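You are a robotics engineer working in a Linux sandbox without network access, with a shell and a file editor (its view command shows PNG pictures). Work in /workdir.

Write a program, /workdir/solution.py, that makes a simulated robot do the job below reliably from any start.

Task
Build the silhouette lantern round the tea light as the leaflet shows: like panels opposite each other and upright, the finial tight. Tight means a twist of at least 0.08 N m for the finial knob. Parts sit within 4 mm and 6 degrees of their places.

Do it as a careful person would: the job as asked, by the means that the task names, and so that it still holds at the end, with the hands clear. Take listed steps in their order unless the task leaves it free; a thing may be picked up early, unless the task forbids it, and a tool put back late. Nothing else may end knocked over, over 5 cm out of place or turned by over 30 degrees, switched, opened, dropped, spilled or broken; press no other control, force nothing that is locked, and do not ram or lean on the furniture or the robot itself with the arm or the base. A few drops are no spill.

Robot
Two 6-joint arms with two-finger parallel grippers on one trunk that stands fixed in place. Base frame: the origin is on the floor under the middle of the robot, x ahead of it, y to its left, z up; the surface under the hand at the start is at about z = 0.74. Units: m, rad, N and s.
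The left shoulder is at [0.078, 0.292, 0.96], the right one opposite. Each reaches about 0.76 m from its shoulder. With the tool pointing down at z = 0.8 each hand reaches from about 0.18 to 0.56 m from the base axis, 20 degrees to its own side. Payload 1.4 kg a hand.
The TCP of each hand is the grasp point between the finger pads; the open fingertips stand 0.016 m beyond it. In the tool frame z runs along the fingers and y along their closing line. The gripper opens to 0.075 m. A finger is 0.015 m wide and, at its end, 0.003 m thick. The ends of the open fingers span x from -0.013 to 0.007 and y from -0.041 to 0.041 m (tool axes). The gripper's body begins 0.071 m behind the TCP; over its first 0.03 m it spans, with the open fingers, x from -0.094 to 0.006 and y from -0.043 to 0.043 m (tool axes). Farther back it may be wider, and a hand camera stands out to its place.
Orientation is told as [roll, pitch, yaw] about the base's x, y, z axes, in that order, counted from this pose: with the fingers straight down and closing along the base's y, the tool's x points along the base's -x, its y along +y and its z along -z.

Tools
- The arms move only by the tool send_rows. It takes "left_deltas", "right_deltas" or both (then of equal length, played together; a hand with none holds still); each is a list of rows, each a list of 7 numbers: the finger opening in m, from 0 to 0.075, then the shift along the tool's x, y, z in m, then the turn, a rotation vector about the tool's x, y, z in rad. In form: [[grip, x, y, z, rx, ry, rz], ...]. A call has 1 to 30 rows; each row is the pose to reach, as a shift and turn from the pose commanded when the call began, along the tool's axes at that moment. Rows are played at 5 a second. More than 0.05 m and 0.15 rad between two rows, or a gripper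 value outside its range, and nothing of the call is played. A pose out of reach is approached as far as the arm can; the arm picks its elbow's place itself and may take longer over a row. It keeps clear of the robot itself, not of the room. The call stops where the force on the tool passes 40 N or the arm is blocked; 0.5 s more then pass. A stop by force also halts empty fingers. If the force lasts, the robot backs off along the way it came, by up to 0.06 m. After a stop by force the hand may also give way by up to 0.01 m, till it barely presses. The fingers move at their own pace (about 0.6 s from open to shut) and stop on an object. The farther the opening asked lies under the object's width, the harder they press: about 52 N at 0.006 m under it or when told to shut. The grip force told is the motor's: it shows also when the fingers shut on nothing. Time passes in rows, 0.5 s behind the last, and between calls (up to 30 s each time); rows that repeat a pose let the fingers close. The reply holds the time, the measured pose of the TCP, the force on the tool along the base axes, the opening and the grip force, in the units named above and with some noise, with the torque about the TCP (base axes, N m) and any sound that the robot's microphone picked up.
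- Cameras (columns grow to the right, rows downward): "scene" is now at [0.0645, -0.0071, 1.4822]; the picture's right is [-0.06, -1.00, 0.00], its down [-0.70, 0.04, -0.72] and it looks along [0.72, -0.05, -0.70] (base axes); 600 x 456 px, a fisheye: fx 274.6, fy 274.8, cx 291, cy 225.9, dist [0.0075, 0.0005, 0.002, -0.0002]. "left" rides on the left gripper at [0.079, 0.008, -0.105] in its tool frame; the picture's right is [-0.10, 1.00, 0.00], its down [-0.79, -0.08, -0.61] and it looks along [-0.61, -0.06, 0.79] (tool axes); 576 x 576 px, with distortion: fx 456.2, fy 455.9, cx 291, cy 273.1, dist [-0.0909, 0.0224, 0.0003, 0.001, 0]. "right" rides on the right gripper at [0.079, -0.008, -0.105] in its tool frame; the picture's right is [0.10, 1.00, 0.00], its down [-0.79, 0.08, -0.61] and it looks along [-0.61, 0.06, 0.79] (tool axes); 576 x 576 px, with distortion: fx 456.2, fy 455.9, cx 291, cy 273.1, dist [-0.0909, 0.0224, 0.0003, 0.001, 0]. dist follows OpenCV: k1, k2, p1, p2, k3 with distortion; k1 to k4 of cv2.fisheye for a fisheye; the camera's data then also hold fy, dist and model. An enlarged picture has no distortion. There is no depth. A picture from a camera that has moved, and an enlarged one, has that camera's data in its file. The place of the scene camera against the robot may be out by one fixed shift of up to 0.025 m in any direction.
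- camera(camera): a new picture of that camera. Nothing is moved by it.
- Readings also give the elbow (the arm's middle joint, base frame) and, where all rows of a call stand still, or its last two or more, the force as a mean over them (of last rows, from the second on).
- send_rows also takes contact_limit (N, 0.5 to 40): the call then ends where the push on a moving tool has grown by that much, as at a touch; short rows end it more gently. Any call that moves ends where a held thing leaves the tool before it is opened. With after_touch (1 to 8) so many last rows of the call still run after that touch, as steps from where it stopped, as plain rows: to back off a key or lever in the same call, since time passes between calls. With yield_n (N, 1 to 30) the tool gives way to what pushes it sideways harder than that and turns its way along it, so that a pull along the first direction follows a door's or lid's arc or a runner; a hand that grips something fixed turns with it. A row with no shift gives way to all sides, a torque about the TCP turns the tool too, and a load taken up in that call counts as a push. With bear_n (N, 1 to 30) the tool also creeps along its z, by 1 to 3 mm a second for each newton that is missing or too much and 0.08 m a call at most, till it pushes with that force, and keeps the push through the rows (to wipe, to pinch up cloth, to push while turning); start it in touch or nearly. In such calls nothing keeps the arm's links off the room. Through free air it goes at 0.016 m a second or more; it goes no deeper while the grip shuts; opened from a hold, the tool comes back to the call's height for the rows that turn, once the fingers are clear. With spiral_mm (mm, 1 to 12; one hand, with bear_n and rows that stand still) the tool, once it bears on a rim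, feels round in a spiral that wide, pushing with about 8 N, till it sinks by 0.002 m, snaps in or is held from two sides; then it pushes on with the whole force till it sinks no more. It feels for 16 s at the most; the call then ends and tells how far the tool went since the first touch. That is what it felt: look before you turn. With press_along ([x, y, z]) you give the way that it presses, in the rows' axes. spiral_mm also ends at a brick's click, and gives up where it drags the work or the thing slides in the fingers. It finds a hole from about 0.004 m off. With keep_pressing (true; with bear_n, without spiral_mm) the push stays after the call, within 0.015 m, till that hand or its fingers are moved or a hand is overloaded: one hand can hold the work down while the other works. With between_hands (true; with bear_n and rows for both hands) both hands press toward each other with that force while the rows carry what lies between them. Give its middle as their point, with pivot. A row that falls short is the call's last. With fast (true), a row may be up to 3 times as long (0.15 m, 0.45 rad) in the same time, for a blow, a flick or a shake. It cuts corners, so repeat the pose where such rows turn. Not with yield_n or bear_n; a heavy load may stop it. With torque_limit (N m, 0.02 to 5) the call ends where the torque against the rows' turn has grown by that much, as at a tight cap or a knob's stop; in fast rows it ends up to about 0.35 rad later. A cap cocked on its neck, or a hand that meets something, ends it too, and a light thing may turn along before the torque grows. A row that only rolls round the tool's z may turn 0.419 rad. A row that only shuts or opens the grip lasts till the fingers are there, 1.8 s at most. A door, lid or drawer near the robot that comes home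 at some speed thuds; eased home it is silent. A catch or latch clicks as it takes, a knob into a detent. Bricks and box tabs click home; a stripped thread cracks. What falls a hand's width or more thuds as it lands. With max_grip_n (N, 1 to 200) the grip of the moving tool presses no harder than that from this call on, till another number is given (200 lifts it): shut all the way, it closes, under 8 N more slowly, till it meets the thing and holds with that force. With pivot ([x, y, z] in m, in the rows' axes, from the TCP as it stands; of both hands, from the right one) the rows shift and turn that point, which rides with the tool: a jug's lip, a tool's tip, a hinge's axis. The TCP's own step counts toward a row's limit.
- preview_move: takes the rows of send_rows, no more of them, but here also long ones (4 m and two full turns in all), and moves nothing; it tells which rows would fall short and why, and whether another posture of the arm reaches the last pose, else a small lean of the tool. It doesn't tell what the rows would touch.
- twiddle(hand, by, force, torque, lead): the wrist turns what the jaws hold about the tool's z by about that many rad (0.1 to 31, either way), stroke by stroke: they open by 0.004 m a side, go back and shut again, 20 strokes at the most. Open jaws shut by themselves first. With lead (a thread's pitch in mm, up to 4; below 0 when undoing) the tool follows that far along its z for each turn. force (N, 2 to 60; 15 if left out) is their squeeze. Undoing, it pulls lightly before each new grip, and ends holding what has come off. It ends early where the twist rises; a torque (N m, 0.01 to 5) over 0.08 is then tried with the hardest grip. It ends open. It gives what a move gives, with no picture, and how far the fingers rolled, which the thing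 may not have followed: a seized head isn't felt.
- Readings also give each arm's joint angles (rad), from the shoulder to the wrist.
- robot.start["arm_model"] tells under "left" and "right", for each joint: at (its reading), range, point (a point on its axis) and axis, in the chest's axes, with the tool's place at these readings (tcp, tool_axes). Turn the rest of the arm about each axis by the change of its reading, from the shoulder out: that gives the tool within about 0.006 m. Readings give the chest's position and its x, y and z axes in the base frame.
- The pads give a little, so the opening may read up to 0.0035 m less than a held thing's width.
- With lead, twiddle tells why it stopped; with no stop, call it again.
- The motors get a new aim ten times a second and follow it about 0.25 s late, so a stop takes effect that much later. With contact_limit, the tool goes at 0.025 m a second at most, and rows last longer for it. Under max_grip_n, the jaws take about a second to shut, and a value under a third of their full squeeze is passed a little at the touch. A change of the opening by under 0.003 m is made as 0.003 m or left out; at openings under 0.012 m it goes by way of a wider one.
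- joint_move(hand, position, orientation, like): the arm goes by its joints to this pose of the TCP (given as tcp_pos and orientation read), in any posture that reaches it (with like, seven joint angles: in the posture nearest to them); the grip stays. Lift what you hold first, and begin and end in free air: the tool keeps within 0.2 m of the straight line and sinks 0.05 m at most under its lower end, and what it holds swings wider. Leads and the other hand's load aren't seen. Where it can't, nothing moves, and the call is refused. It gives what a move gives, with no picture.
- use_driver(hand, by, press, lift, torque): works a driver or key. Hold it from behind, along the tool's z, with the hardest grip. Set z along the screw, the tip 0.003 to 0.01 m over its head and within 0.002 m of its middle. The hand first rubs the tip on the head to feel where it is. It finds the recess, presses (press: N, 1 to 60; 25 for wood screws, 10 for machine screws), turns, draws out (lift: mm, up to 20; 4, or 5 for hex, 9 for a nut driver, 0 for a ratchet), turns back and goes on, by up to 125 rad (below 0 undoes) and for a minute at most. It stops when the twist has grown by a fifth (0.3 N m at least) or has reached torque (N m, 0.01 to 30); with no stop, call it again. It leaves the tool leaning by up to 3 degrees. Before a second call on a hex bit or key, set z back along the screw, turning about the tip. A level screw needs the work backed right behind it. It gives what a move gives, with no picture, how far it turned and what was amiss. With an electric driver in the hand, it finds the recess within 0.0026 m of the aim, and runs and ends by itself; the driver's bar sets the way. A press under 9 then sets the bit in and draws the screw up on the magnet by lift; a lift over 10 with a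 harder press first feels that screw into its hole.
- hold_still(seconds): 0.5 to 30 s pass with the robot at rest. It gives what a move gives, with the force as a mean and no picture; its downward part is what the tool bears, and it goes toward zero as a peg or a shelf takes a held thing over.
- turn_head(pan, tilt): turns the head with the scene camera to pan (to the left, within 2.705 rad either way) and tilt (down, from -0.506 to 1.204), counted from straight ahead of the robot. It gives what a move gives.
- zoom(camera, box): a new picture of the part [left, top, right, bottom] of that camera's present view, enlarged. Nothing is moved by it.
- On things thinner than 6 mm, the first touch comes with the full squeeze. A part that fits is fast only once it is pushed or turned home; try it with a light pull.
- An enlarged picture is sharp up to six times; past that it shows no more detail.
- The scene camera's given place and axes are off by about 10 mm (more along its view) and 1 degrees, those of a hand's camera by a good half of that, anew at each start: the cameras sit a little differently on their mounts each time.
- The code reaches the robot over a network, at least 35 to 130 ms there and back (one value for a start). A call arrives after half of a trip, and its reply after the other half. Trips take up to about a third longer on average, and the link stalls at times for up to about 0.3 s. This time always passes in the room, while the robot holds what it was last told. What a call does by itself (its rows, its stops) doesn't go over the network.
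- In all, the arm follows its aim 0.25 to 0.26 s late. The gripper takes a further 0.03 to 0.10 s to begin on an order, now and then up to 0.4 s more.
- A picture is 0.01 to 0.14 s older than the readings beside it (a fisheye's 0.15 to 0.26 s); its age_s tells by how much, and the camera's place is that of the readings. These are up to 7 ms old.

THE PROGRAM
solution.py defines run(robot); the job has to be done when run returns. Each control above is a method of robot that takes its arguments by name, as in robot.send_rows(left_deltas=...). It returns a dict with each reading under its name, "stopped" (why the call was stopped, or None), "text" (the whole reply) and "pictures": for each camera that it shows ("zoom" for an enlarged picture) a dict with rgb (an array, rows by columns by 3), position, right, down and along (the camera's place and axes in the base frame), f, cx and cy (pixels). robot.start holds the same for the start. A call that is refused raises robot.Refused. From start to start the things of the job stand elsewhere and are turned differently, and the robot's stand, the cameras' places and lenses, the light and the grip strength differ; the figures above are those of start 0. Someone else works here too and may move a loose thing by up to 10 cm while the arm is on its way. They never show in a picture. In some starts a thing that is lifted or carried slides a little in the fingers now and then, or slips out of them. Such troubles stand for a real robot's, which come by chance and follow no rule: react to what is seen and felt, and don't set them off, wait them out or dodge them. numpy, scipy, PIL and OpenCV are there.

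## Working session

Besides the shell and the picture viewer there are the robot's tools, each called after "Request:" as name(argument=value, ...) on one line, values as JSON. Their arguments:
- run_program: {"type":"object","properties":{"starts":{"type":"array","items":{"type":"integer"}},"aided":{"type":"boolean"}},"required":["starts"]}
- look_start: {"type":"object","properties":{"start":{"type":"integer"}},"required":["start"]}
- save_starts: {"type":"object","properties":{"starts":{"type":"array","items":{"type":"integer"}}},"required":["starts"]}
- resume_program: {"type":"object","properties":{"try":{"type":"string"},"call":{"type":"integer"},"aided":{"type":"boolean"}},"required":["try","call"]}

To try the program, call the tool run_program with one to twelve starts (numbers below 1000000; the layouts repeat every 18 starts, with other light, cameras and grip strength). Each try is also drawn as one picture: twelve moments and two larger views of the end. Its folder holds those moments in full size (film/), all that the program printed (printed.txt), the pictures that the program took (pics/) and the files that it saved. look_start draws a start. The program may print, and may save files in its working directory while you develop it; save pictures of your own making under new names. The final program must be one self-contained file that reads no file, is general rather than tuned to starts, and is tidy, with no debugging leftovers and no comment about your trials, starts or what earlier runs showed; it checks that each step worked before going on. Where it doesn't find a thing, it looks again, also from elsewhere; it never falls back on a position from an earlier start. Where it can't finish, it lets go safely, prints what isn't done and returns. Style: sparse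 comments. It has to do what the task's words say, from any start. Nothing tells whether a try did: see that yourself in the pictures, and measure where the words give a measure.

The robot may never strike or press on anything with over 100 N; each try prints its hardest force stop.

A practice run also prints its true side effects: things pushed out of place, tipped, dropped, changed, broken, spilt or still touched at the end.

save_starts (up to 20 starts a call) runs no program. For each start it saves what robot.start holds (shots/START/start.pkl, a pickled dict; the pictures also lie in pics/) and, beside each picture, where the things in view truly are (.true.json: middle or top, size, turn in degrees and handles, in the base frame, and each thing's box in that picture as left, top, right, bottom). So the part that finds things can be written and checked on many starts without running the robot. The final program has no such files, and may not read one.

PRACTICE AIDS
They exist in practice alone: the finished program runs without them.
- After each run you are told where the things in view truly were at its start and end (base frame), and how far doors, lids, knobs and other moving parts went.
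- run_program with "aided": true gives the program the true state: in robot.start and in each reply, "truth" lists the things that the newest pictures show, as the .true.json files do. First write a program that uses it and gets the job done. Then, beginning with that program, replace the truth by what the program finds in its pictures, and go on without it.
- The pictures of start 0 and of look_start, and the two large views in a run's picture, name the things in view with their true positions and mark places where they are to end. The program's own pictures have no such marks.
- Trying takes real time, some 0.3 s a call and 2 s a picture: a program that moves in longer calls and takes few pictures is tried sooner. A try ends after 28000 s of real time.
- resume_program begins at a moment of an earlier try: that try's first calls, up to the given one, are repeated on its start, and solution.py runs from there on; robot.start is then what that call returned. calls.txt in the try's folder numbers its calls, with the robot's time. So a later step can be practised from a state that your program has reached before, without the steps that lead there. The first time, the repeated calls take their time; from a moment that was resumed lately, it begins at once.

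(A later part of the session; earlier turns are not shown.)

```bash
cd /workdir && cat src/c_vision.py src/e_arm.py
```

```text
# ---------------------------------------------------------------- model fitting in pictures

class View:
    def __init__(self, picture, eye=None):
        self.rgb, self.f = picture["rgb"], picture["f"]
        self.centre = np.array([picture["cx"], picture["cy"]])
        self.size = np.array(self.rgb.shape[1::-1])
        self.eye = eye or Frame(told_pose(picture))
        self.tone = np.sqrt(self.rgb.astype(np.float32) + 4)
        self.soft = ndi.gaussian_filter(self.tone, (0.9, 0.9, 0))
        self.grain = float(np.median(np.abs(self.soft[:, 2:] - self.soft[:, :-2])))
        self.slopes = {}

    def pixels(self, world):
        P = apply(inv(self.eye.world()), world)
        return P[..., :2] / np.maximum(P[..., 2:], 1e-3) * self.f + self.centre

    def rays(self, uv):
        uv = (np.asarray(uv, float) - self.centre) / self.f
        return unit(np.concatenate([uv, np.ones_like(uv[..., :1])], -1)) @ self.eye.world()[:3, :3].T

    def holds(self, uv, margin=5):
        return ((uv > margin) & (uv < self.size - 1 - margin)).all(-1)

    def colours(self, uv):
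        at = [uv[..., 1], uv[..., 0]]
        return np.stack([ndi.map_coordinates(self.soft[..., k], at, order=1, mode="nearest") for k in range(3)], -1)

    def slope(self, blur):
        if blur not in self.slopes:
            smooth = ndi.gaussian_filter(self.tone, (blur, blur, 0))
            self.slopes[blur] = np.stack(np.gradient(smooth, axis=(1, 0)), -1) * 2.5 * blur
        return self.slopes[blur]


def told_pose(picture):
    u, _, vt = np.linalg.svd(np.array([picture["right"], picture["down"], picture["along"]]).T)
    return pose(picture["position"], u @ vt)


def ray_hits(origin, points, body, swell):
    """For rays from origin (0) through points (1): where each first enters the body, else inf."""
    back = inv(body.world())
    start = apply(back, origin)
    ways = apply(back, points) - start
    first = np.full(len(points), np.inf)
    for planes in body.shape.planes:
        height = planes[:, :3] @ start + planes[:, 3] - swell
        if (height < 0).all():
            continue
        rate = ways @ planes[:, :3].T
        t = -height / np.where(np.abs(rate) < 1e-12, 1e-12, rate)
        enter = np.where(rate < 0, t, 0).max(1)
        leave = np.where(rate >= 0, t, np.inf).min(1)
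        first = np.where(enter < leave, np.minimum(first, enter), first)
    return first


def visible_edges(view, body, others):
    T, origin = body.world(), view.eye.world()[:3, 3]
    E = body.shape.edges
    towards = unit(apply(inv(T), origin) - E[:, :3])
    E = E[((E[:, 6:9] * towards).sum(1) > 0) & ((E[:, 12:15] * towards).sum(1) <= 0)]
    E = E[view.holds(view.pixels(apply(T, E[:, :3])))]
    points = apply(T, E[:, :3])
    keep = ray_hits(origin, points, body, -0.15 * MM) > 0.999
    for other in others:
        if other is not body:
            hit = ray_hits(origin, points, other, 0)
            keep &= np.isinf(hit) if body.shape.black and other.shape.black else hit > 0.997
    return E[keep]


def projected(view, T, E):
    points = apply(T, E[:, :3])
    uv = view.pixels(points)
    along = unit(view.pixels(points + 1e-5 * E[:, 3:6] @ T[:3, :3].T) - uv)
    normal = np.c_[-along[:, 1], along[:, 0]]
    outward = view.pixels(points + 1e-5 * E[:, 9:12] @ T[:3, :3].T) - uv
    return uv, normal * np.where((normal * outward).sum(1) < 0, -1, 1)[:, None]


def contrast(change, tint):
    return np.where(tint.any(-1), (change * tint).sum(-1), np.linalg.norm(change, axis=-1))


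def edge_score(view, uv, normal, tint, blur):
    """How well edges with these normals show at uv (any leading axes), from 0 to 1."""
    at = np.clip(np.rint(uv).astype(int), 0, view.size - 1)
    slope = view.slope(blur)[at[..., 1], at[..., 0]]
    across = contrast((slope * normal[..., None, :]).sum(-1), tint)
    along = np.linalg.norm(slope[..., 0] * normal[..., 1:] - slope[..., 1] * normal[..., :1], axis=-1)
    across = np.maximum(across - along, 0)
    return across / (across + 0.8) * view.holds(uv, 0)


def best_shift(view, uv, normal, tint, reach):
    shift, pick = np.zeros(2), slice(None, None, 1 + len(uv) // 160)
    while reach > 2:
        step = max(1, int(np.ceil(reach / 18)))
        line = np.arange(-np.ceil(reach / step), np.ceil(reach / step) + 1) * step
        grid = np.stack(np.meshgrid(line, line), -1).reshape(-1, 2)
        score = edge_score(view, uv[pick] + shift + grid[:, None], normal[pick], tint[pick], 1 + (step > 1) + (step > 3))
        shift = shift + grid[np.argmax(score.mean(1) * (1 - 0.15 * (grid ** 2).sum(1) / reach ** 2))]
        reach = 1.5 * step
    return shift


def pose_scores(view, E, poses, blur):
    """The edge score of a body at each of many poses."""
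    E, scores = E[::1 + len(E) // 150], []
    for T in np.array_split(inv(view.eye.world()) @ poses, 1 + len(poses) // 1500):
        P, along, out = (E[:, k:k + 3] @ T[:, :3, :3].transpose(0, 2, 1) for k in (0, 3, 9))
        P = P + T[:, None, :3, 3]
        xy = P[..., :2] / np.maximum(P[..., 2:], 1e-3)
        normal = unit(along[..., :2] - xy * along[..., 2:])[..., ::-1] * [-1, 1]
        normal *= np.sign((normal * (out[..., :2] - xy * out[..., 2:])).sum(-1, keepdims=True))
        scores.append(edge_score(view, xy * view.f + view.centre, normal, E[:, 15:], blur).mean(1))
    return np.concatenate(scores)


def grid(*lines):
    """Poses for all combinations of shifts along x, y, z and turns about them."""
    x = np.stack(np.meshgrid(*lines, indexing="ij"), -1).reshape(-1, 6)
    poses = np.tile(np.eye(4), (len(x), 1, 1))
    poses[:, :3, 3], poses[:, :3, :3] = x[:, :3], Rotation.from_rotvec(x[:, 3:]).as_matrix()
    return poses


def span(reach, step):
    return np.arange(-round(reach / step), round(reach / step) + 1) * step


def seek(views, body, bodies, poses, soft=0.6):
    """The one of these poses in the world at which the body's edges show best, and its score."""
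    total, count = np.zeros(len(poses)), 1e-9
    for view in views:
        E = visible_edges(view, body, bodies)
        if len(E) > 8:
            scale = view.f / np.linalg.norm(body.world()[:3, 3] - view.eye.world()[:3, 3])
            total += len(E) * pose_scores(view, E, poses, int(np.clip(soft * MM * scale + 0.5, 1, 3)))
            count += len(E)
    return poses[total.argmax()], total.max() / count


def find_edges(view, uv, normal, tint, reach):
    s = np.arange(-np.ceil(reach) - 1.5, np.ceil(reach) + 1.6, 0.5)
    along = np.c_[-normal[:, 1], normal[:, 0]][:, None]
    line = uv[:, None] + s[:, None] * normal[:, None]
    profile = sum(view.colours(line + k * along) for k in (-2.2, 0, 2.2)) / 3
    rise, s = contrast(profile[:, 4:] - profile[:, :-4], tint[:, None]), s[2:-2]
    a, b, c = rise[:, :-2], rise[:, 1:-1], rise[:, 2:]
    merit = np.where((b >= a) & (b >= c), b * np.exp(-0.5 * (s[1:-1] / reach) ** 2), -1)
    rows, i = np.arange(len(uv)), merit.argmax(1)
    a, b, c = a[rows, i], b[rows, i], c[rows, i]
    offset = s[1:-1][i] + 0.25 * (a - c) / np.minimum(a - 2 * b + c, -1e-6)
    floor = 0.06 + 3 * view.grain
    weight = np.clip(b / floor - 1, 0, 1) * (merit[rows, i] > 0)
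    return uv + np.clip(offset, s[0], s[-1])[:, None] * normal, weight


def fit(views, bodies, reach, pairs, stages=(1.0, 0.7, 0.45, 0.3, 0.3)):
    """Moves the free frames of the views and bodies till the bodies' edges lie on those of the
    pictures. reach (m) is how far a body may appear from where it is expected. Each body's
    support becomes the share of its visible edges that was found."""
    free = []
    for frame in [f for start in [v.eye for v in views] + bodies for f in start.chain()]:
        if frame.spread is not None and frame not in free:
            free.append(frame)
    priors = [f.T for f in free]
    matches = []
    for stage, width in enumerate(stages):
        matches = []
        for view, body in pairs:
            E = visible_edges(view, body, bodies)
            if len(E) < 4:
                continue
            T = body.world()
            scale = view.f / np.linalg.norm(apply(T, E[:, :3].mean(0)) - view.eye.world()[:3, 3])
            uv, normal = projected(view, T, E)
            if stage < 2:
                uv = uv + best_shift(view, uv, normal, E[:, 15:], reach * scale / (1 + 3 * stage))
            leash = max(1.5, width * (1.2 * MM + 0.15 * reach * (stage < 2)) * scale + 0.6)
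            found, weight = find_edges(view, uv, normal, E[:, 15:], leash)
            matches.append((view, body, E, found, normal, weight, leash, 0.4 + 0.12 * MM * scale))
        for _ in range(4):
            adjust(free, priors, matches)
    for body in bodies:
        body.shares = {}
    for view, body, E, found, normal, weight, _, noise in matches:
        miss = ((view.pixels(apply(body.world(), E[:, :3])) - found) * normal).sum(1)
        body.shares[view] = (((np.abs(miss) < 1.5 * noise) & (weight > 0.3)).sum(), len(E))
    for body in bodies:
        hits, total = np.sum([(0, 4), *body.shares.values()], 0)
        body.support = hits / total
    return matches


def adjust(free, priors, matches):
    if not free:
        return
    spread = np.concatenate([f.spread for f in free])
    H = np.diag(spread ** -2)
    g = np.concatenate([twist_of(inv(T) @ f.T) for T, f in zip(priors, free)]) / spread ** 2
    for view, body, E, found, normal, weight, leash, noise in matches:
        points, eye = apply(body.world(), E[:, :3]), view.eye.world()
        P = apply(inv(eye), points)
        miss = ((P[:, :2] / P[:, 2:] * view.f + view.centre - found) * normal).sum(1)
        pull = np.c_[normal, -(normal * P[:, :2]).sum(1) / P[:, 2]] * view.f / P[:, 2:] @ eye[:3, :3].T
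        J = np.zeros((len(E), len(spread)))
        for sign, start in ((1, body), (-1, view.eye)):
            for frame in start.chain():
                if frame in free:
                    F, k = frame.world(), 6 * free.index(frame)
                    J[:, k:k + 6] += sign * np.c_[pull @ F[:3, :3], np.cross(points - F[:3, 3], pull) @ F[:3, :3]]
        w = weight / (1 + (miss / (0.3 * leash)) ** 2) / noise ** 2
        H += J.T @ (J * w[:, None])
        g += J.T @ (w * miss)
    step = -np.linalg.solve(H, g)
    for k, frame in enumerate(free):
        frame.T = frame.T @ twist(step[6 * k:6 * k + 6])


# ---------------------------------------------------------------- arms

JOINTS = [0, 1, 3, 4, 5, 6]
OPEN = 0.075
LEVER = np.array([1, 1, 1, 0.15, 0.15, 0.15])
STIFFNESS = np.array([80, 80, 80, 10, 10, 10])


def upright(yaw, lean):
    """Tool axes with the closing line level, the camera behind and the fingers leaning ahead."""
    return turn(yaw * EZ) @ turn(-lean * EY) @ DOWN


def framing(lens, eye, points, margin):
    """The square part of a camera's picture that holds these points."""
    P = apply(inv(eye), points)
    xy = P[:, :2] / np.maximum(P[:, 2:], 0.01)
    r = np.maximum(np.linalg.norm(xy, axis=1, keepdims=True), 1e-9)
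    if lens["model"] == "fisheye":
        xy = xy * np.arctan(r) / r
    else:
        xy = xy * (1 + lens["dist"][0] * np.minimum(r, 1) ** 2 + lens["dist"][1] * np.minimum(r, 1) ** 4)
    size = np.array(lens["rgb"].shape[1::-1])
    uv = np.clip(xy * lens["f"] + [lens["cx"], lens["cy"]], 0, size)
    side = np.ptp(uv, axis=0).max() + 2 * margin * lens["f"] / max(P[:, 2].mean(), 0.05)
    side = np.clip(side, 70, size.min())
    corner = np.clip((uv.min(0) + uv.max(0) - side) / 2, 0, size - side)
    return [float(c) for c in (*corner, *(corner + side))]


class Arm:
    def __init__(self, robot, name):
        self.robot, self.name, self.side = robot, name, 1 if name == "left" else -1
        model, chest = robot.start["arm_model"][name], np.array(robot.start["chest position"])
        self.zero = np.array(model["at"])[JOINTS]
        self.points = np.array(model["point"])[JOINTS] + chest
        self.axes = unit(np.array(model["axis"])[JOINTS])
        self.low, self.high = np.array(model["range"])[JOINTS].T
        u, _, vt = np.linalg.svd(np.array(model["tool_axes"]).T)
        self.rest = pose(np.array(model["tcp"]) + chest, u @ vt)
        self.errors, self.sightings, self.patch = np.zeros(15), [], np.eye(4)
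        self.hand, self.load, self.errand = Frame(np.eye(4)), None, []
        self.lash, self.bearing, self.idle_twists = 0.0, 0.0, []
        self.note(robot.start)
        self.lens = robot.start["pictures"][name]
        self.eye = Frame(inv(self.told) @ told_pose(self.lens), parent=self.hand)
        self.command, self.aim, self.grip = self.told, self.q, OPEN
        self.sag = np.array([0, -4, -3, 0, 0, 0]) * MM
        self.drag = np.array([9, 23, 15, 14, 11, 12]) * MM
        self.wide = self.joints(pose([0.17, self.side * 0.58, 1.0], upright(self.side, 0)))
        self.home = self.joints(pose([0.265, self.side * 0.44, 1.0], upright(0, 0)))

    def links(self, q):
        T, axes, points = np.eye(4), [], []
        for axis, point, angle in zip(self.axes, self.points, q - self.zero):
            axes.append(T[:3, :3] @ axis)
            points.append(apply(T, point))
            R = turn(axis * angle)
            T = T @ pose(point - R @ point, R)
        return T @ self.rest, np.array(axes), np.array(points)

    def forward(self, q):
        return self.links(q)[0]

    def rates(self, q):
        T, axes, points = self.links(q)
        return T, np.r_[np.cross(axes, T[:3, 3] - points).T, axes.T]

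    def inverse(self, goal, q):
        for _ in range(25):
            T, J = self.rates(q)
            miss = gap(T, goal)
            if np.abs(miss).max() < 2e-6:
                return q
            q = q + np.clip(np.linalg.solve(J.T @ J + 1e-6 * np.eye(6), J.T @ miss), -0.4, 0.4)
        return None

    def modelled(self, q, errors):
        return pose(errors[6:9]) @ self.forward(q + errors[:6]) @ twist(errors[9:])

    def tool(self, q):
        """Where the tool truly is at these joint readings, as far as the camera has told."""
        return self.modelled(q, self.errors) @ self.patch

    def leeway(self, q):
        return min((q - self.low).min(), (self.high - q).min(), q[2] - 0.25)

    def joints(self, goal, near=None, margin=0.02):
        if near is None:
            bearing = np.arctan2(*(goal[:3, 3] - self.points[0])[1::-1])
            yaw = np.arctan2(-goal[0, 1], goal[1, 1])
            near = np.array([-self.side * bearing, 0.8, 1.1, 1.2, 1.57, self.side * wrap(yaw - bearing)])
        e = self.errors
        q = self.inverse(pose(-e[6:9]) @ goal @ inv(twist(e[9:]) @ self.patch), near + e[:6])
        return None if q is None or self.leeway(q - e[:6]) < margin else q - e[:6]

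    def learn(self, lasting=True):
        """Takes in the hand's pose as a picture has just shown it."""
        if lasting:
            self.sightings = [s for s in self.sightings if np.abs(s[0] - self.q).max() > 0.06][-19:]
            self.sightings.append((self.q, self.hand.T))
            spread = np.array([50] * 6 + [20] * 3 + [2.5] * 3 + [8] * 3) * MM

            def misses(errors):
                rows = [gap(self.modelled(q, errors), T) * LEVER / (0.8 * MM) for q, T in self.sightings]
                return np.concatenate(rows + [errors / spread])

            for _ in range(3 if len(self.sightings) < 8 else 1):
                miss, J = jacobian(misses, self.errors)
                w = (1 + (miss / 3) ** 2) ** -0.25
                self.errors = self.errors - np.linalg.lstsq(J * w[:, None], miss * w, rcond=None)[0]
        self.patch = inv(self.modelled(self.q, self.errors)) @ self.hand.T

    def note(self, reply):
        R = Rotation.from_euler("xyz", reply[self.name + "_orientation"]).as_matrix()
        self.told = pose(reply[self.name + "_tcp_pos"], R @ DOWN)
        read = np.array(reply[self.name + "_joint angles"])[JOINTS]
        q = self.inverse(self.told, read)
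        self.motors = read if q is None else q
        self.bearing = np.clip(self.bearing, self.motors[0] - self.lash, self.motors[0] + self.lash)
        self.q = np.r_[self.bearing, self.motors[1:]]
        self.width = reply[self.name + "_gripper_width"]
        self.hand.T, self.hand.shape = self.tool(self.q), gripper_shape(round(self.width / MM))
        self.reply = reply

    def jump(self, q):
        """Goes there by the joints, which also makes the commanded pose known."""
        T = self.forward(q)
        angles = Rotation.from_matrix(T[:3, :3] @ DOWN).as_euler("xyz")
        self.note(self.robot.joint_move(hand=self.name, position=T[:3, 3].tolist(), orientation=angles.tolist(),
                                        like=np.insert(q, 2, 0).tolist()))
        self.command, self.aim = T, q

    def play(self, aims, rest=1, **options):
        """Sends joint aims as rows; says whether all were played."""
        rows, last = [], self.aim
        for aim in aims:
            aim = np.clip(aim, self.low + 0.004, self.high - 0.004)
            step = gap(self.forward(last), self.forward(aim))
            n = int(max(np.linalg.norm(step[:3]) / 0.04, np.linalg.norm(step[3:]) / 0.13)) + 1
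            rows += list(np.linspace(last, aim, n + 1)[1:])
            last = aim
        rows += [last] * rest
        for k in range(0, len(rows), 30):
            part = rows[k:k + 30]
            deltas = [[self.grip, *twist_of(inv(self.command) @ self.forward(q))] for q in part]
            reply = self.robot.send_rows(**{self.name + "_deltas": deltas}, **options)
            self.note(reply)
            if self.load and self.width < max(self.load.kind.width - 6 * MM, 0.5 * MM):
                name, self.load.parent, self.load.T = self.load.name, None, self.load.world()
                self.command, self.aim, self.load = self.told, self.motors, None
                raise Failed("the %s has slipped out of the fingers" % name)
            if reply["stopped"] or "out of reach" in reply["text"]:
                self.command, self.aim = self.told, self.motors
                return False
            self.command, self.aim = self.forward(part[-1]), part[-1]
        return True

    def follow(self, path, loads=None):
        """Moves through joint positions, leading each joint by what its friction and its load take."""
        aims, last, way, lead = [], self.q, np.zeros(6), self.drag + self.lash * np.eye(6)[0]
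        for k, q in enumerate(path):
            ahead = path[min(k + 3, len(path) - 1)] - last
            if way[0] * ahead[0] < -0.0012:
                self.bearing = last[0]
            way = np.where(np.abs(ahead) > 0.0012, np.sign(ahead), way)
            aims.append(q + self.sag + way * lead + (0 if loads is None else loads[k] / STIFFNESS))
            last = q
        first, done = self.q, self.play(aims)
        if done and loads is None:
            miss = np.clip(last - self.q, -0.008, 0.008) * (np.abs(last - first) > 0.003)
            self.sag, self.drag = self.sag + 0.2 * miss, np.clip(self.drag + 0.12 * miss * way, 0.004, 0.04)
        return done

    def path(self, poses):
        qs = [self.q]
        for T in poses:
            qs.append(self.joints(T, qs[-1], 0.0))
            if qs[-1] is None:
                raise Failed("a pose is out of reach")
        return qs[1:]

    def slide(self, goal, step=8 * MM):
        n = int(np.abs(gap(self.hand.T, goal) * LEVER).max() / step) + 2
        return self.follow(self.path(between(self.hand.T, goal, n)))

    def press(self, poses, point, force, start=None):
        """Goes through the poses while a point of the hand pushes with a force that grows from start."""
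        path = self.path(poses)
        forces = np.linspace(force if start is None else start, force, len(path) + 1)[1:]
        loads = []
        for q, F in zip(path, forces):
            T, J = self.rates(q)
            loads.append(J.T @ np.r_[F, np.cross(T[:3, :3] @ point, F)])
        return self.follow(path, loads)

    def reach(self, goal, tolerance, point=ANY, tries=3):
        for _ in range(tries):
            if np.abs((apply(self.hand.T, point) - apply(goal, point)) * [1, 1, 0.7]).max() > tolerance:
                self.slide(goal)

    def rise(self, height):
        """Straight up, but leaning about the closing line where the arm can't get there otherwise."""
        for lean in (0, 0.08, -0.08, 0.16, -0.16, 0.3, -0.3, 0.5, -0.5):
            goal = nudged(self.hand.T, height * EZ) @ pose(R=turn(lean * EY))
            if self.joints(goal, self.q) is not None:
                break
        return self.slide(goal)

    def carry(self, pose_of_load):
        return self.slide(pose_of_load @ inv(self.load.T))

    def push(self, pose_of_load, rows, point, force, start=None):
        """Moves the load to a pose while a point of it pushes with a force."""
        poses = between(self.hand.T, pose_of_load @ inv(self.load.T), rows)
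        return self.press(poses, apply(self.load.T, point), force, start)

    def relax(self):
        self.play([self.motors + self.sag])

    def set_grip(self, opening, **options):
        self.grip = float(opening)
        self.play([], **options)

    def view(self, points, margin):
        corners = framing(self.lens, self.eye.world(), points, margin)
        return View(self.robot.zoom(camera=self.name, box=corners)["pictures"]["zoom"], self.eye)

    def calibrate(self):
        """Finds the camera's place on the gripper from the fingers' outlines."""
        shots = []
        for opening in (0.04, OPEN):
            self.set_grip(opening)
            self.play([], rest=3)
            picture = self.robot.zoom(camera=self.name, box=[40, 76, 540, 576])["pictures"]["zoom"]
            shots.append((picture, finger_shape(self.width)))
        best = None
        for depth in (0, -8 * MM, 8 * MM):
            eye = Frame(self.eye.T @ pose(depth * EZ), [4, 4, 8, 7, 7, 7])
            views = [View(picture, eye) for picture, _ in shots]
            fingers = [Frame(np.eye(4), shape=shape) for _, shape in shots]
            fit(views, fingers, 14 * MM, list(zip(views, fingers)))
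            support = np.mean([f.support for f in fingers])
            if best is None or support > best[0]:
                best = support, eye.T
        if best[0] > 0.6:
            self.eye.T = best[1]
        return best[0] > 0.6
```

```bash
cd /workdir && cat src/f_room.py src/g_parts.py
```

```text
# ---------------------------------------------------------------- keeping clear

def placed(shape, T):
    R = T[:3, :3]
    return [(apply(T, points), np.c_[planes[:, :3] @ R.T, planes[:, 3] - planes[:, :3] @ R.T @ T[:3, 3]])
            for points, planes in zip(shape.pieces, shape.planes)]


@lru_cache(None)
def beam(length):
    return Shape([box((-34, length + 34), (-36, 36), (-34, 34))])


def limbs(arm, q):
    """Upper arm, forearm and the two parts of the wrist."""
    _, axes, points = arm.links(q + arm.errors[:6])
    points, pieces = points + arm.errors[6:9], []
    wrist = points[4] + axes[4] * ((points[5] - points[4]) @ axes[4])
    for a, b in ((points[1], points[2]), (points[2], points[3]), (points[3], wrist), (wrist, points[4])):
        x = unit(b - a)
        pieces += placed(beam(round(np.linalg.norm(b - a) / MM)), pose(a, np.c_[x, axes[1], np.cross(x, axes[1])]))
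    return pieces


def berth(arm, q, gripper):
    """The room left before the robot itself stops the gripper, short of its trunk and of the arm's shoulder."""
    P = apply(arm.forward(q), np.vstack(gripper.pieces))
    trunk = np.hypot(*np.maximum(P - TRUNK.pieces[0].max(0), 0).T[::2])
    return min(trunk.min() - 0.045, np.hypot(*(P[:32] - arm.points[0]).T[:2]).min() - 0.09)


class Room:
    """What one arm has to keep clear of. The other arm counts as somewhat thicker than it is drawn here."""

    def __init__(self, arm, bodies, other=None):
        self.arm, self.known = arm, {}
        self.pieces = [p for b in bodies if arm.hand not in b.chain() for p in placed(b.shape, b.world())]
        self.swell = np.zeros(len(self.pieces))
        if other:
            self.add_arm(other, other.q)

    def add_arm(self, other, q):
        T = other.tool(q)
        pieces = placed(other.hand.shape, T) + limbs(other, q)
        pieces += placed(other.load.shape, T @ other.load.T) if other.load else []
        self.pieces, self.swell = self.pieces + pieces, np.r_[self.swell, np.full(len(pieces), 0.03)]

    @cached_property
    def bounds(self):
        return np.array([p.min(0) for p, _ in self.pieces]), np.array([p.max(0) for p, _ in self.pieces])

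    def distance(self, pieces, enough=0.05):
        least, (low, high) = enough, self.bounds
        for points, planes in pieces:
            apart = np.maximum(low - points.max(0), points.min(0) - high).max(1)
            for k in np.flatnonzero(apart - self.swell < least):
                corners, faces = self.pieces[k]
                least = min(least, max(apart[k], ((points @ faces[:, :3].T).min(0) + faces[:, 3]).max(),
                                       ((corners @ planes[:, :3].T).min(0) + planes[:, 3]).max()) - self.swell[k])
        return least

    def clearance(self, q, opening=None):
        """The least distance of the arm from the rest: as it is, or without a load at this opening."""
        arm, T = self.arm, self.arm.tool(q)
        shape = arm.hand.shape if opening is None else gripper_shape(round(opening / MM))
        pieces = placed(shape, T) + limbs(arm, q)
        if arm.load and opening is None:
            pieces += placed(arm.load.shape, T @ arm.load.T)
        return min(self.distance(pieces), berth(arm, q, shape))

    def trouble(self, T, opening):
        """How awkward a pose of the hand is; inf where it can't be taken."""
        key = (T.round(4) + 0.0).tobytes(), opening
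            q = self.arm.joints(T, margin=0.04)
            clearance = -1 if q is None else self.clearance(q, opening)
            self.known[key] = np.inf if clearance < 1.5 * MM else (
                3 * max(0, 1 - clearance / 0.012) ** 2 + 3 * max(0, 1 - self.arm.leeway(q) / 0.25) ** 2
                + 10 * max(0, 0.95 - q[2]) ** 2)

    def troubles(self, poses, opening):
        total = 0
        for T in poses:
            total += self.trouble(T, opening) if total < np.inf else 0
        return total

    def steps(self, a, b):
        n = int(np.abs((b - a) * [0.5, 0.5, 0.4, 0.3, 0.3, 0.15]).max() / 0.014) + 1
        return np.linspace(a, b, n + 1)[1:]

    def route(self, start, goal, margin=0.025):
        """Joint positions to pass on a clear way, or None."""
        arm = self.arm
        ends = [(arm.tool(q), self.clearance(q)) for q in (start, goal)]

        def clear(a, b):
            for q in self.steps(a, b)[::-1]:
                T = arm.tool(q)
                need = min(c - MM + 0.2 * np.linalg.norm(gap(T, E) * LEVER) for E, c in ends)
                if self.clearance(q) < min(need, margin):
                    return False
            return True

        if clear(start, goal):
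            return [goal]
        rng, nodes = np.random.default_rng(1), [start, goal]
        for k in range(40):
            T = ends[k % 2][0] if k < 16 else arm.tool(start + rng.random() * (goal - start))
            size = 0.3 + k / 30
            back = unit((arm.points[0] - T[:3, 3]) * [1, 1, 0])
            shift = EZ * rng.uniform(0.04, 0.16) + back * rng.uniform(0, 0.08) + rng.normal(size=3) * 0.03
            q = arm.joints(nudged(T, np.r_[shift, np.cross(EZ, back) * rng.uniform(0, 0.3)] * size))
            if q is not None and self.clearance(q) > margin:
                nodes.append(q)
        cost = np.array([[np.linalg.norm((a - b) * [1, 1, 1, 0.6, 0.6, 0.3]) + 0.15 for a in nodes] for b in nodes])
        tried = set()
        while True:
            total, before = dijkstra(cost, indices=0, return_predecessors=True)
            if np.isinf(total[1]):
                return None
            way = [1]
            while way[0]:
                way.insert(0, before[way[0]])
            for a, b in zip(way, way[1:]):
                if (a, b) not in tried and not clear(nodes[a], nodes[b]):
                    cost[a, b] = cost[b, a] = 0
                    break
                tried.add((a, b))
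            else:
                return [nodes[k] for k in way[1:]]


# ---------------------------------------------------------------- parts, grips and the poses of each fitting

LEANS = (0, 10, 20, 30, 40, 50, -10, -20)
QUARTERS = [turn(k * 90 * DEG * EZ) for k in range(4)]
POST_TILT, ROOF_SEAT, STUD_TOP = 14, 81 * MM, 55 * MM


def grips(height, leans=LEANS, shifts=(0,), yaws=(0,)):
    """Costs and poses of the hand on an upright part, the lowest corner of the fingertips at this height."""
    return [((lean / 35) ** 2 + 0.02 * abs(x),
             pose(R=turn(yaw * DEG * EZ)) @ pose(np.array([x, 0, height + 7 * abs(np.sin(lean * DEG))]) * MM,
                                                 upright(0, lean * DEG)) @ pose([0.001, 0, -0.016]))
            for lean in leans for x in shifts for yaw in yaws]


class Rest:
    """A way to stand on the board: its pose there, the turn after which it looks the same, a step of that turn,
    and how far the pose is in doubt (mm, mrad)."""

    def __init__(self, T, period, step, spread, stand=None):
        self.T, self.period, self.step, self.spread = T, period * DEG, step * DEG, np.array(spread, float)
        self.stand = stand


RESTS = {
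    BASE: [Rest(pose(BASE_HEIGHT * EZ), 90, 2.5, [5, 5, 0.1, 0.1, 0.1, 50])],
    POST: [Rest(pose(), 90, 15, [3, 3, 0.1, 5, 5, 200], Shape([box((-15, 15), (-15, 15), (0, 24))]))],
    PANEL: [Rest(pose(R=turn(a * DEG * EX)), 180, 3, [3, 3, 0.1, 40, 0.1, 60], HOLDER) for a in (5, -5)],
    ROOF: [Rest(pose(), 90, 3, [5, 5, 0.1, 0.1, 0.1, 50])],
    LIGHT: [Rest(pose(), 0, 1, [5, 5, 0.1, 0.1, 0.1, 0.1]),
            Rest(pose(-2 * MM * EZ, turn(25 * DEG * EY)), 360, 15, [5, 5, 0.1, 50, 50, 0.1])],
    FINIAL: [Rest(pose(), 0, 1, [5, 5, 0.1, 0.1, 0.1, 0.1])],
}


# The play of the posts in their sockets and of the roof on them, and the finial's way down the stud.
SWAYS = {POST: grid([0], [0], [0], span(0.036, 0.004), span(0.036, 0.004), [0]),
         ROOF: grid(span(0.006, 0.001), span(0.006, 0.001), [0], [0], [0], span(0.105, 0.015)),
         FINIAL: grid([0], [0], np.linspace(-7.2, -1, 32) * MM, [0], [0], [0])}
# Ways to slide between the fingers: a little, or far.
SLIPS = [grid(span(0.009, 0.0015), [0], span(0.024, 0.0015), [0], span(0.15, 0.025), [0]),
         grid(span(0.02, 0.002), [0], span(0.03, 0.002), [0], span(0.51, 0.03), [0])]
STRAYS = grid(span(0.021, 0.001), span(0.021, 0.001), [0], [0], [0], [0])


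class Kind:
    """count: in the kit; turns: how many turns about z leave it the same; width: between the fingers; rise: the lift that frees it;
    force: of the grip; slack and play: how far its pose is in doubt where it stands and in the hand."""

    def __init__(self, shape, count, turns, holds, width, rise, force, slack, play):
        self.count = count
        self.shape, self.holds, self.width, self.rise, self.force = shape, holds, width * MM, rise * MM, force
        self.turns = [pose(R=turn(2 * np.pi * k / turns * EZ)) for k in range(turns)]
        self.slack, self.play = np.array(slack, float), np.array(play, float)
        self.wide, self.free = self.width + 18 * MM, self.width + 11 * MM


KINDS = {
    "tea light": Kind(LIGHT, 1, 24, grips(8), 38, 45, 15, [4, 4, 0.7, 5, 5, 0.1], [3, 2, 3, 20, 40, 0.1]),
    "post": Kind(POST, 4, 4, grips(78), 12, 40, 55, [4, 4, 0.5, 8, 8, 2], [3, 0.7, 3, 8, 30, 0.2]),
    "panel": Kind(PANEL, 4, 2, grips(64, (0, 10, 20, 25, 30, 35, 40, 45), range(-14, 15, 7)), 2.4, 34, 45, [3, 3, 0.3, 20, 2, 10],
                  [3, 0.7, 3, 6, 30, 6]),
    "roof": Kind(ROOF, 1, 4, grips(33, yaws=range(0, 90, 15)), 28, 45, 45, [4, 4, 1, 5, 5, 30], [3, 3, 3, 30, 30, 30]),
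    "finial": Kind(FINIAL, 1, 24, grips(10), 26, 45, 20, [4, 4, 0.7, 5, 5, 0.1], [3, 2, 3, 15, 40, 0.1]),
}


class Part(Frame):
    def __init__(self, name, T):
        super().__init__(T, shape=KINDS[name].shape)
        self.name, self.figure, self.fitted, self.seat, self.origin = name, None, False, None, T

    @property
    def kind(self):
        return KINDS[self.name]


def post_pose(socket, way, slack, height, tilt=POST_TILT):
    """A post leaning towards a corner of its socket, with its low corner slack short of it at a height (mm)."""
    corner = 5.7 * MM * way
    lean = turn(np.cross(EZ, unit(way)) * tilt * DEG)
    return socket @ pose(corner + (height * EZ - slack * way) * MM, lean) @ pose(-corner)


def panel_pose(slot, x, y, z, roll=0, swing=0):
    """A panel with its first corner at x, y, z (mm) of the slot, the other corner raised and swung aside."""
    R = turn(swing * DEG * EZ) @ turn(-roll * DEG * EY)
    return slot @ pose(np.array([x, y, z]) * MM, R) @ pose(32.5 * MM * EX)


def light_uses(base):
    return [([base @ R, nudged(base @ R, 0.04 * EZ)], base @ R) for R in KINDS["tea light"].turns]


def post_uses(base, corner):
    sockets = [base @ pose(corner, R) for R in QUARTERS]
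    return [([post_pose(socket, way, 3.5, 18), nudged(socket, 0.02 * EZ), nudged(socket, -0.02 * EZ)], (socket, way))
            for socket in sockets for way in np.sign(CORNERS)]


def panel_uses(base, side):
    slots = [base @ pose(side * SOCKET, R) for R in QUARTERS if abs(R[:, 0] @ side) < 0.5]
    return [([slot, panel_pose(slot, -26.5, 0, 100, 12), panel_pose(slot, -32.5, 0, 80)], slot) for slot in slots]


def roof_uses(base):
    seats = [base @ pose(ROOF_SEAT * EZ, R) for R in QUARTERS]
    return [([T, nudged(T, 0.03 * EZ)], T) for T in seats]


def finial_uses(top):
    poses = [top @ R for R in KINDS["finial"].turns]
    return [([nudged(T, 0.02 * EZ), T @ pose(R=turn(-0.7 * EZ)), T @ pose(R=turn(0.7 * EZ))], T) for T in poses]
```

```bash
cd /workdir && cat src/h_bench.py
```

```text
# ---------------------------------------------------------------- looking and moving

def note(*words):
    pass


def corners_of(body):
    return apply(body.world(), np.vstack(body.shape.pieces))


class Bench:
    def __init__(self, robot):
        self.robot = robot
        self.arms = [Arm(robot, "left"), Arm(robot, "right")]
        self.things, self.trunk = [], Frame(np.eye(4), shape=TRUNK)
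        self.base = self.head = self.area = self.rack = None
        self.picks = []

    def other(self, arm):
        return self.arms[arm is self.arms[0]]

    def bodies(self):
        return self.things + [arm.hand for arm in self.arms] + [self.trunk]

    def room(self, arm):
        return Room(arm, self.bodies(), self.other(arm))

    def beside(self, arm):
        """The room that the other arm leaves, now and in the poses that it is about to take."""
        other = self.other(arm)
        room = Room(arm, [], other)
        for q in other.errand:
            room.add_arm(other, q)
        return room

    def set_errand(self, arm, poses):
        self.other(arm).errand, arm.errand = [], [q for q in map(arm.joints, poses) if q is not None]

    def travel(self, arm, q):
        if q is None:
            raise Failed("a pose is out of reach")
        if np.abs(q - arm.q).max() < 0.01:
            return
        room = self.room(arm)
        way = room.route(arm.q, q) or room.route(arm.q, q, 0.012)
        if way is None:
            raise Failed("no clear way for the %s arm" % arm.name)
        path = np.vstack([room.steps(a, b) for a, b in zip([arm.q] + way, way)])
        keep = sorted({0, *range(1, len(path), 2), *range(max(len(path) - 3, 0), len(path))})
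        if np.abs(q - arm.q).max() > 0.4:
            arm.patch = np.eye(4)
        if not arm.follow(list(path[keep])):
            raise Failed("the %s arm was stopped on its way" % arm.name)

    def park(self, arm):
        self.travel(arm, arm.home)

    def go(self, arm, T):
        """Takes the hand to a pose, after the other arm has made way if it has to."""
        q = arm.joints(T)
        if q is not None and (self.beside(arm).clearance(q) < 0.015 or self.room(arm).route(arm.q, q) is None):
            with suppress(Failed):
                self.park(self.other(arm))
        self.travel(arm, q)

    def measure(self, views, free, reach, fixed=()):
        """Fits the frames in free, each within its spread, to the edges of those and the fixed bodies."""
        for frame, spread in free.items():
            frame.spread = np.asarray(spread, float) * MM
        shown = [b for b in [*free, *fixed] if b.shape and len(b.shape.edges)]
        fit(views, self.bodies(), reach, [(v, b) for v in views for b in shown])
        for frame in free:
            frame.spread = None
        return min(b.support for b in shown)

    def anchor(self, arm, reach=0.012, spread=(10, 10, 10, 30, 30, 30)):
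        """Finds the hand's true pose from the base in its picture."""
        view = arm.view(corners_of(self.base), reach + 0.004)
        if self.measure([view], {arm.hand: spread}, reach, [self.base]) < 0.5:
            arm.note(arm.reply)
            return False
        arm.learn(self.base.support > 0.8 and self.base.shares[view][1] > 90)
        return True

    def gauge(self, arm):
        """Measures the first joint's backlash: how far the hand stays behind on turning to and fro."""
        lags = []
        for way in (1, -1):
            arm.follow([arm.q + way * k * np.eye(6)[0] for k in (0.02, 0.035, 0.04)])
            expected = arm.modelled(arm.q, arm.errors)
            view = arm.view(corners_of(self.base), 0.012)
            if self.measure([view], {arm.hand: [3, 3, 3, 10, 10, 10]}, 0.008, [self.base]) > 0.7:
                seen = apply(expected @ inv(arm.hand.T), self.base.T[:3, 3]) - arm.points[0]
                lags.append(np.arctan2(seen[1], seen[0]) * arm.axes[0, 2])
        arm.lash = np.clip((lags[0] - lags[1]) / 2, 0, 0.012) if len(lags) == 2 else 0.003
        arm.sightings, arm.bearing = [], np.inf
        arm.note(arm.reply)
        self.anchor(arm)

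    def lookouts(self, arm, point, distances, clear=0.035, count=400):
        """Clear joint positions from which the hand's camera has a point in view."""
        room, rng, found = self.room(arm), np.random.default_rng(0), []
        bearing = np.arctan2(*(point - arm.points[0])[1::-1])
        for _ in range(count):
            yaw, lean, roll, up, aside = rng.uniform([-70, -10, -15, 18, -14], [70, 60, 15, 32, 14]) * DEG
            R = upright(bearing + yaw, lean) @ turn(roll * EX)
            sight = unit(np.array([-np.tan(up), np.tan(aside), 1]))
            q = arm.joints(pose(point - R @ (arm.eye.T[:3, 3] + rng.uniform(*distances) * sight), R), margin=0.08)
            if q is not None and room.clearance(q) > clear:
                found.append(q)
        return found

    def unseen(self, arm, q, points):
        """The share of these points that the hand's camera would miss from there."""
        hand = Frame(arm.tool(q), shape=arm.hand.shape)
        eye = hand.T @ arm.eye.T
        P = apply(inv(eye), points)
        missed = np.abs(P[:, :2]).max(1) > 0.56 * P[:, 2]
        for body in self.bodies():
            missed |= ray_hits(eye[:3, 3], points, hand if body is arm.hand else body, 0) < 0.97
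        return missed.mean()

    def marks(self):
        return apply(self.base.T, np.r_[CORNERS, 1.5 * np.array(CORNERS)] + 2 * MM * EZ)

    def tune(self, arm):
        """Learns how the arm's readings are off, from looks at the base in widely different postures."""
        point, visited = self.base.T[:3, 3], [arm.q]
        for _ in range(10):
            first = not arm.sightings
            found = [q for q in self.lookouts(arm, point, (0.22, 0.42), 0.049 if len(arm.sightings) < 2 else 0.035)
                     if unit(apply(arm.tool(q), arm.eye.T[:3, 3]) - point)[2] > 0.48
                     and min(np.abs(q - v).max() for v in visited) > 0.1 and self.unseen(arm, q, self.marks()) < 0.2]
            if len(arm.sightings) >= 6 or not found:
                break
            if first:
                visited.append(max(found, key=lambda q: arm.tool(q)[2, 3] + 0.3 * min(arm.leeway(q), 0.3)))
            else:
                visited.append(max(found, key=lambda q: min(np.linalg.norm(q - v) for v in visited[1:])))
            try:
                self.travel(arm, visited[-1])
            except Failed:
                continue
            if self.anchor(arm, *((0.06, (25, 25, 25, 80, 80, 80)) if first else (0.02,))) and first:
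                self.gauge(arm)
        self.park(arm)
        if len(arm.sightings) < 3:
            raise Failed("the %s hand's camera doesn't find the base" % arm.name)

    def watch(self, worker, points, tried=()):
        """Brings the other hand's camera to where it sees these points across the worker's own view."""
        arm, middle = self.other(worker), points.mean(0)
        room = self.beside(arm)
        own = unit((middle - worker.eye.world()[:3, 3]) * [1, 1, 0])
        if arm.grip < OPEN:
            arm.set_grip(OPEN)

        def fault(q):
            way = middle - apply(arm.tool(q), arm.eye.T[:3, 3])
            return (self.unseen(arm, q, points) + 0.7 * self.unseen(arm, q, self.marks()) + 0.5 * np.linalg.norm(way)
                    + 0.5 * (unit(way * [1, 1, 0]) @ own) ** 2 + 0.3 * abs(unit(way)[2] + 0.5)
                    + 300 * max(0, 0.05 - room.distance(placed(arm.hand.shape, arm.tool(q)) + limbs(arm, q))) ** 2
                    + sum(np.abs(q - t).max() < 0.4 for t in tried))

        found = self.lookouts(arm, (middle + self.base.T[:3, 3]) / 2, (0.26, 0.46), count=600)
        for cost, q in sorted((fault(q), tuple(q)) for q in found)[:6]:
            if fault(arm.q) < cost + 0.12:
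                return
            try:
                self.travel(arm, np.array(q))
            except Failed:
                continue
            self.anchor(arm)
            note("watch", len(found), cost, self.base.support)
            return
        raise Failed("no place to watch from")

    def locate(self, arm, view, body, reach):
        """Finds the hand's pose from a body in its picture, if enough of that shows."""
        before = arm.hand.T
        for wider, support, hits in ((1, 0.5, 20), (4, 0.65, 70)):
            spread = wider * np.array([3, 3, 3, 8, 8, 8])
            if self.measure([view], {arm.hand: spread}, wider * reach, [body]) > support and body.shares[view][0] > hits:
                return True
            arm.hand.T = before
        return False

    def look(self, points, free=None, held=None):
        """Pictures of both hands: finds the hands from the base, then the free bodies and the held part."""
        free = {**{arm.hand: [1, 1, 1, 3, 3, 3] for arm in self.arms}, **(free or {})}
        shots = {arm.view(np.r_[corners_of(self.base)[1::2], points], 0.008): arm for arm in self.arms}
        views, sure = list(shots), [view for view, arm in shots.items() if self.locate(arm, view, self.base, 0.005)]
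        if not sure:
            raise Failed("the base isn't where it was")
        for body in [b for b in free if b.shape in SWAYS and b.seat is not None]:
            body.T = body.seat
            body.T = inv(body.parent.world()) @ seek(sure, body, self.bodies(), body.world() @ SWAYS[body.shape])[0]
            if body.shape is ROOF:
                self.measure(sure, {body: free[body]}, 0.002)
                sure += [view for view, arm in shots.items() if view not in sure and self.locate(arm, view, body, 0.008)]
        if held:
            free[held] = held.kind.play / 2
        self.measure(views, free, 0.0025, [self.base])
        if held:
            self.follow_slip(views, free, held)
        for arm in self.arms:
            arm.learn(False)

    def follow_slip(self, views, free, held):
        """Takes the held part to have slid, or its hand to be elsewhere, where that suits the pictures better."""
        hand, bodies = held.parent, self.bodies()
        pairs = [(v, b) for v in views for b in (held, self.base) if b.shares.get(v, (0, 0))[1] > 15]
        watcher, = [v for v in views if v.eye.parent is not hand]
        hits, count = held.shares.get(watcher, (0, 0))

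        def state():
            score = np.mean([seek([v], b, bodies, b.world()[None])[1] for v, b in pairs]) if pairs else 0
            return score, [(b, b.T, b.support) for b in free]

        def restore(frames):
            for body, T, support in frames:
                body.T, body.support = T, support

        def slid(slips):
            hold = pose(inv(held.T)[:3, 3] * [1, 0, 1])
            found, score = seek(views, held, bodies, held.world() @ hold @ slips @ inv(hold))
            if np.abs(gap(held.world(), found)[:3]).max() < 2 * MM or score < seek(views, held, bodies, held.world()[None])[1] - 0.02:
                return False
            held.T = inv(hand.T) @ found
            self.measure(views, free, 0.002, [self.base])
            return True

        def strayed(shifts):
            axes = pose(R=watcher.eye.world()[:3, :3])
            hand.T = seek([watcher], held, bodies, axes @ shifts @ inv(axes) @ held.world())[0] @ inv(held.T)
            self.measure(views, {**free, hand: [3, 3, 3, 6, 6, 6]}, 0.003, [self.base])
            return True

        score, first = state()
        best = score + 0.015, first
        for guess, ways, wanted in ((slid, SLIPS[0], True), (strayed, STRAYS, hits < 0.6 * count), (slid, SLIPS[1], held.support < 0.6)):
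            restore(first)
            if wanted and guess(ways):
                note("slid?", guess.__name__, score, state()[0], gap(first[list(free).index(hand)][1], hand.T)[:3] * 1000, twist_of(inv(first[list(free).index(held)][1]) @ held.T) * 1000)
                best = max(best, state(), key=lambda s: s[0])
        restore(best[1])

    def open_room(self, arm, part):
        return Room(arm, [b for b in self.things if b is not part and b.shape not in (BOARD, BASE, HOLES)] + [self.trunk])

    def best_use(self, room, part, grip, uses):
        costs = [(room.troubles([P @ grip for P in use[0]], part.kind.free), use) for use in uses]
        return min(costs, key=lambda t: t[0])

    def plan(self, part, uses):
        """The least awkward arm, turn of the part, grip and use; a use has poses that the part is to take."""
        best, kind = (np.inf, None), part.kind
        for arm in self.arms:
            room = self.open_room(arm, part)
            for first, grip in sorted(kind.holds, key=lambda g: g[0]):
                if first >= best[0]:
                    break
                take = put = np.inf, None
                for R in kind.turns:
                    T = part.T @ R @ grip
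                    reach = np.linalg.norm(T[:3, 3] - arm.points[1])
                    if reach < 0.62 and abs(T[2, 1]) < 0.2:
                        poses = [nudged(T, h * kind.rise * EZ) for h in (0, 0.5, 1)]
                        tried = sum(a is arm and np.linalg.norm(gap(P, T) * LEVER) < 0.03 for a, P in self.picks)
                        take = min(take, (3 * reach + tried + room.troubles(poses, kind.wide), R), key=lambda t: t[0])
                if first + take[0] < best[0]:
                    put = self.best_use(room, part, grip, uses)
                if first + take[0] + put[0] < best[0]:
                    best = first + take[0] + put[0], (arm, take[1], grip, put[1])
        if best[1] is None:
            raise Failed("no way to take and place the " + part.name)
        return best[1]
```

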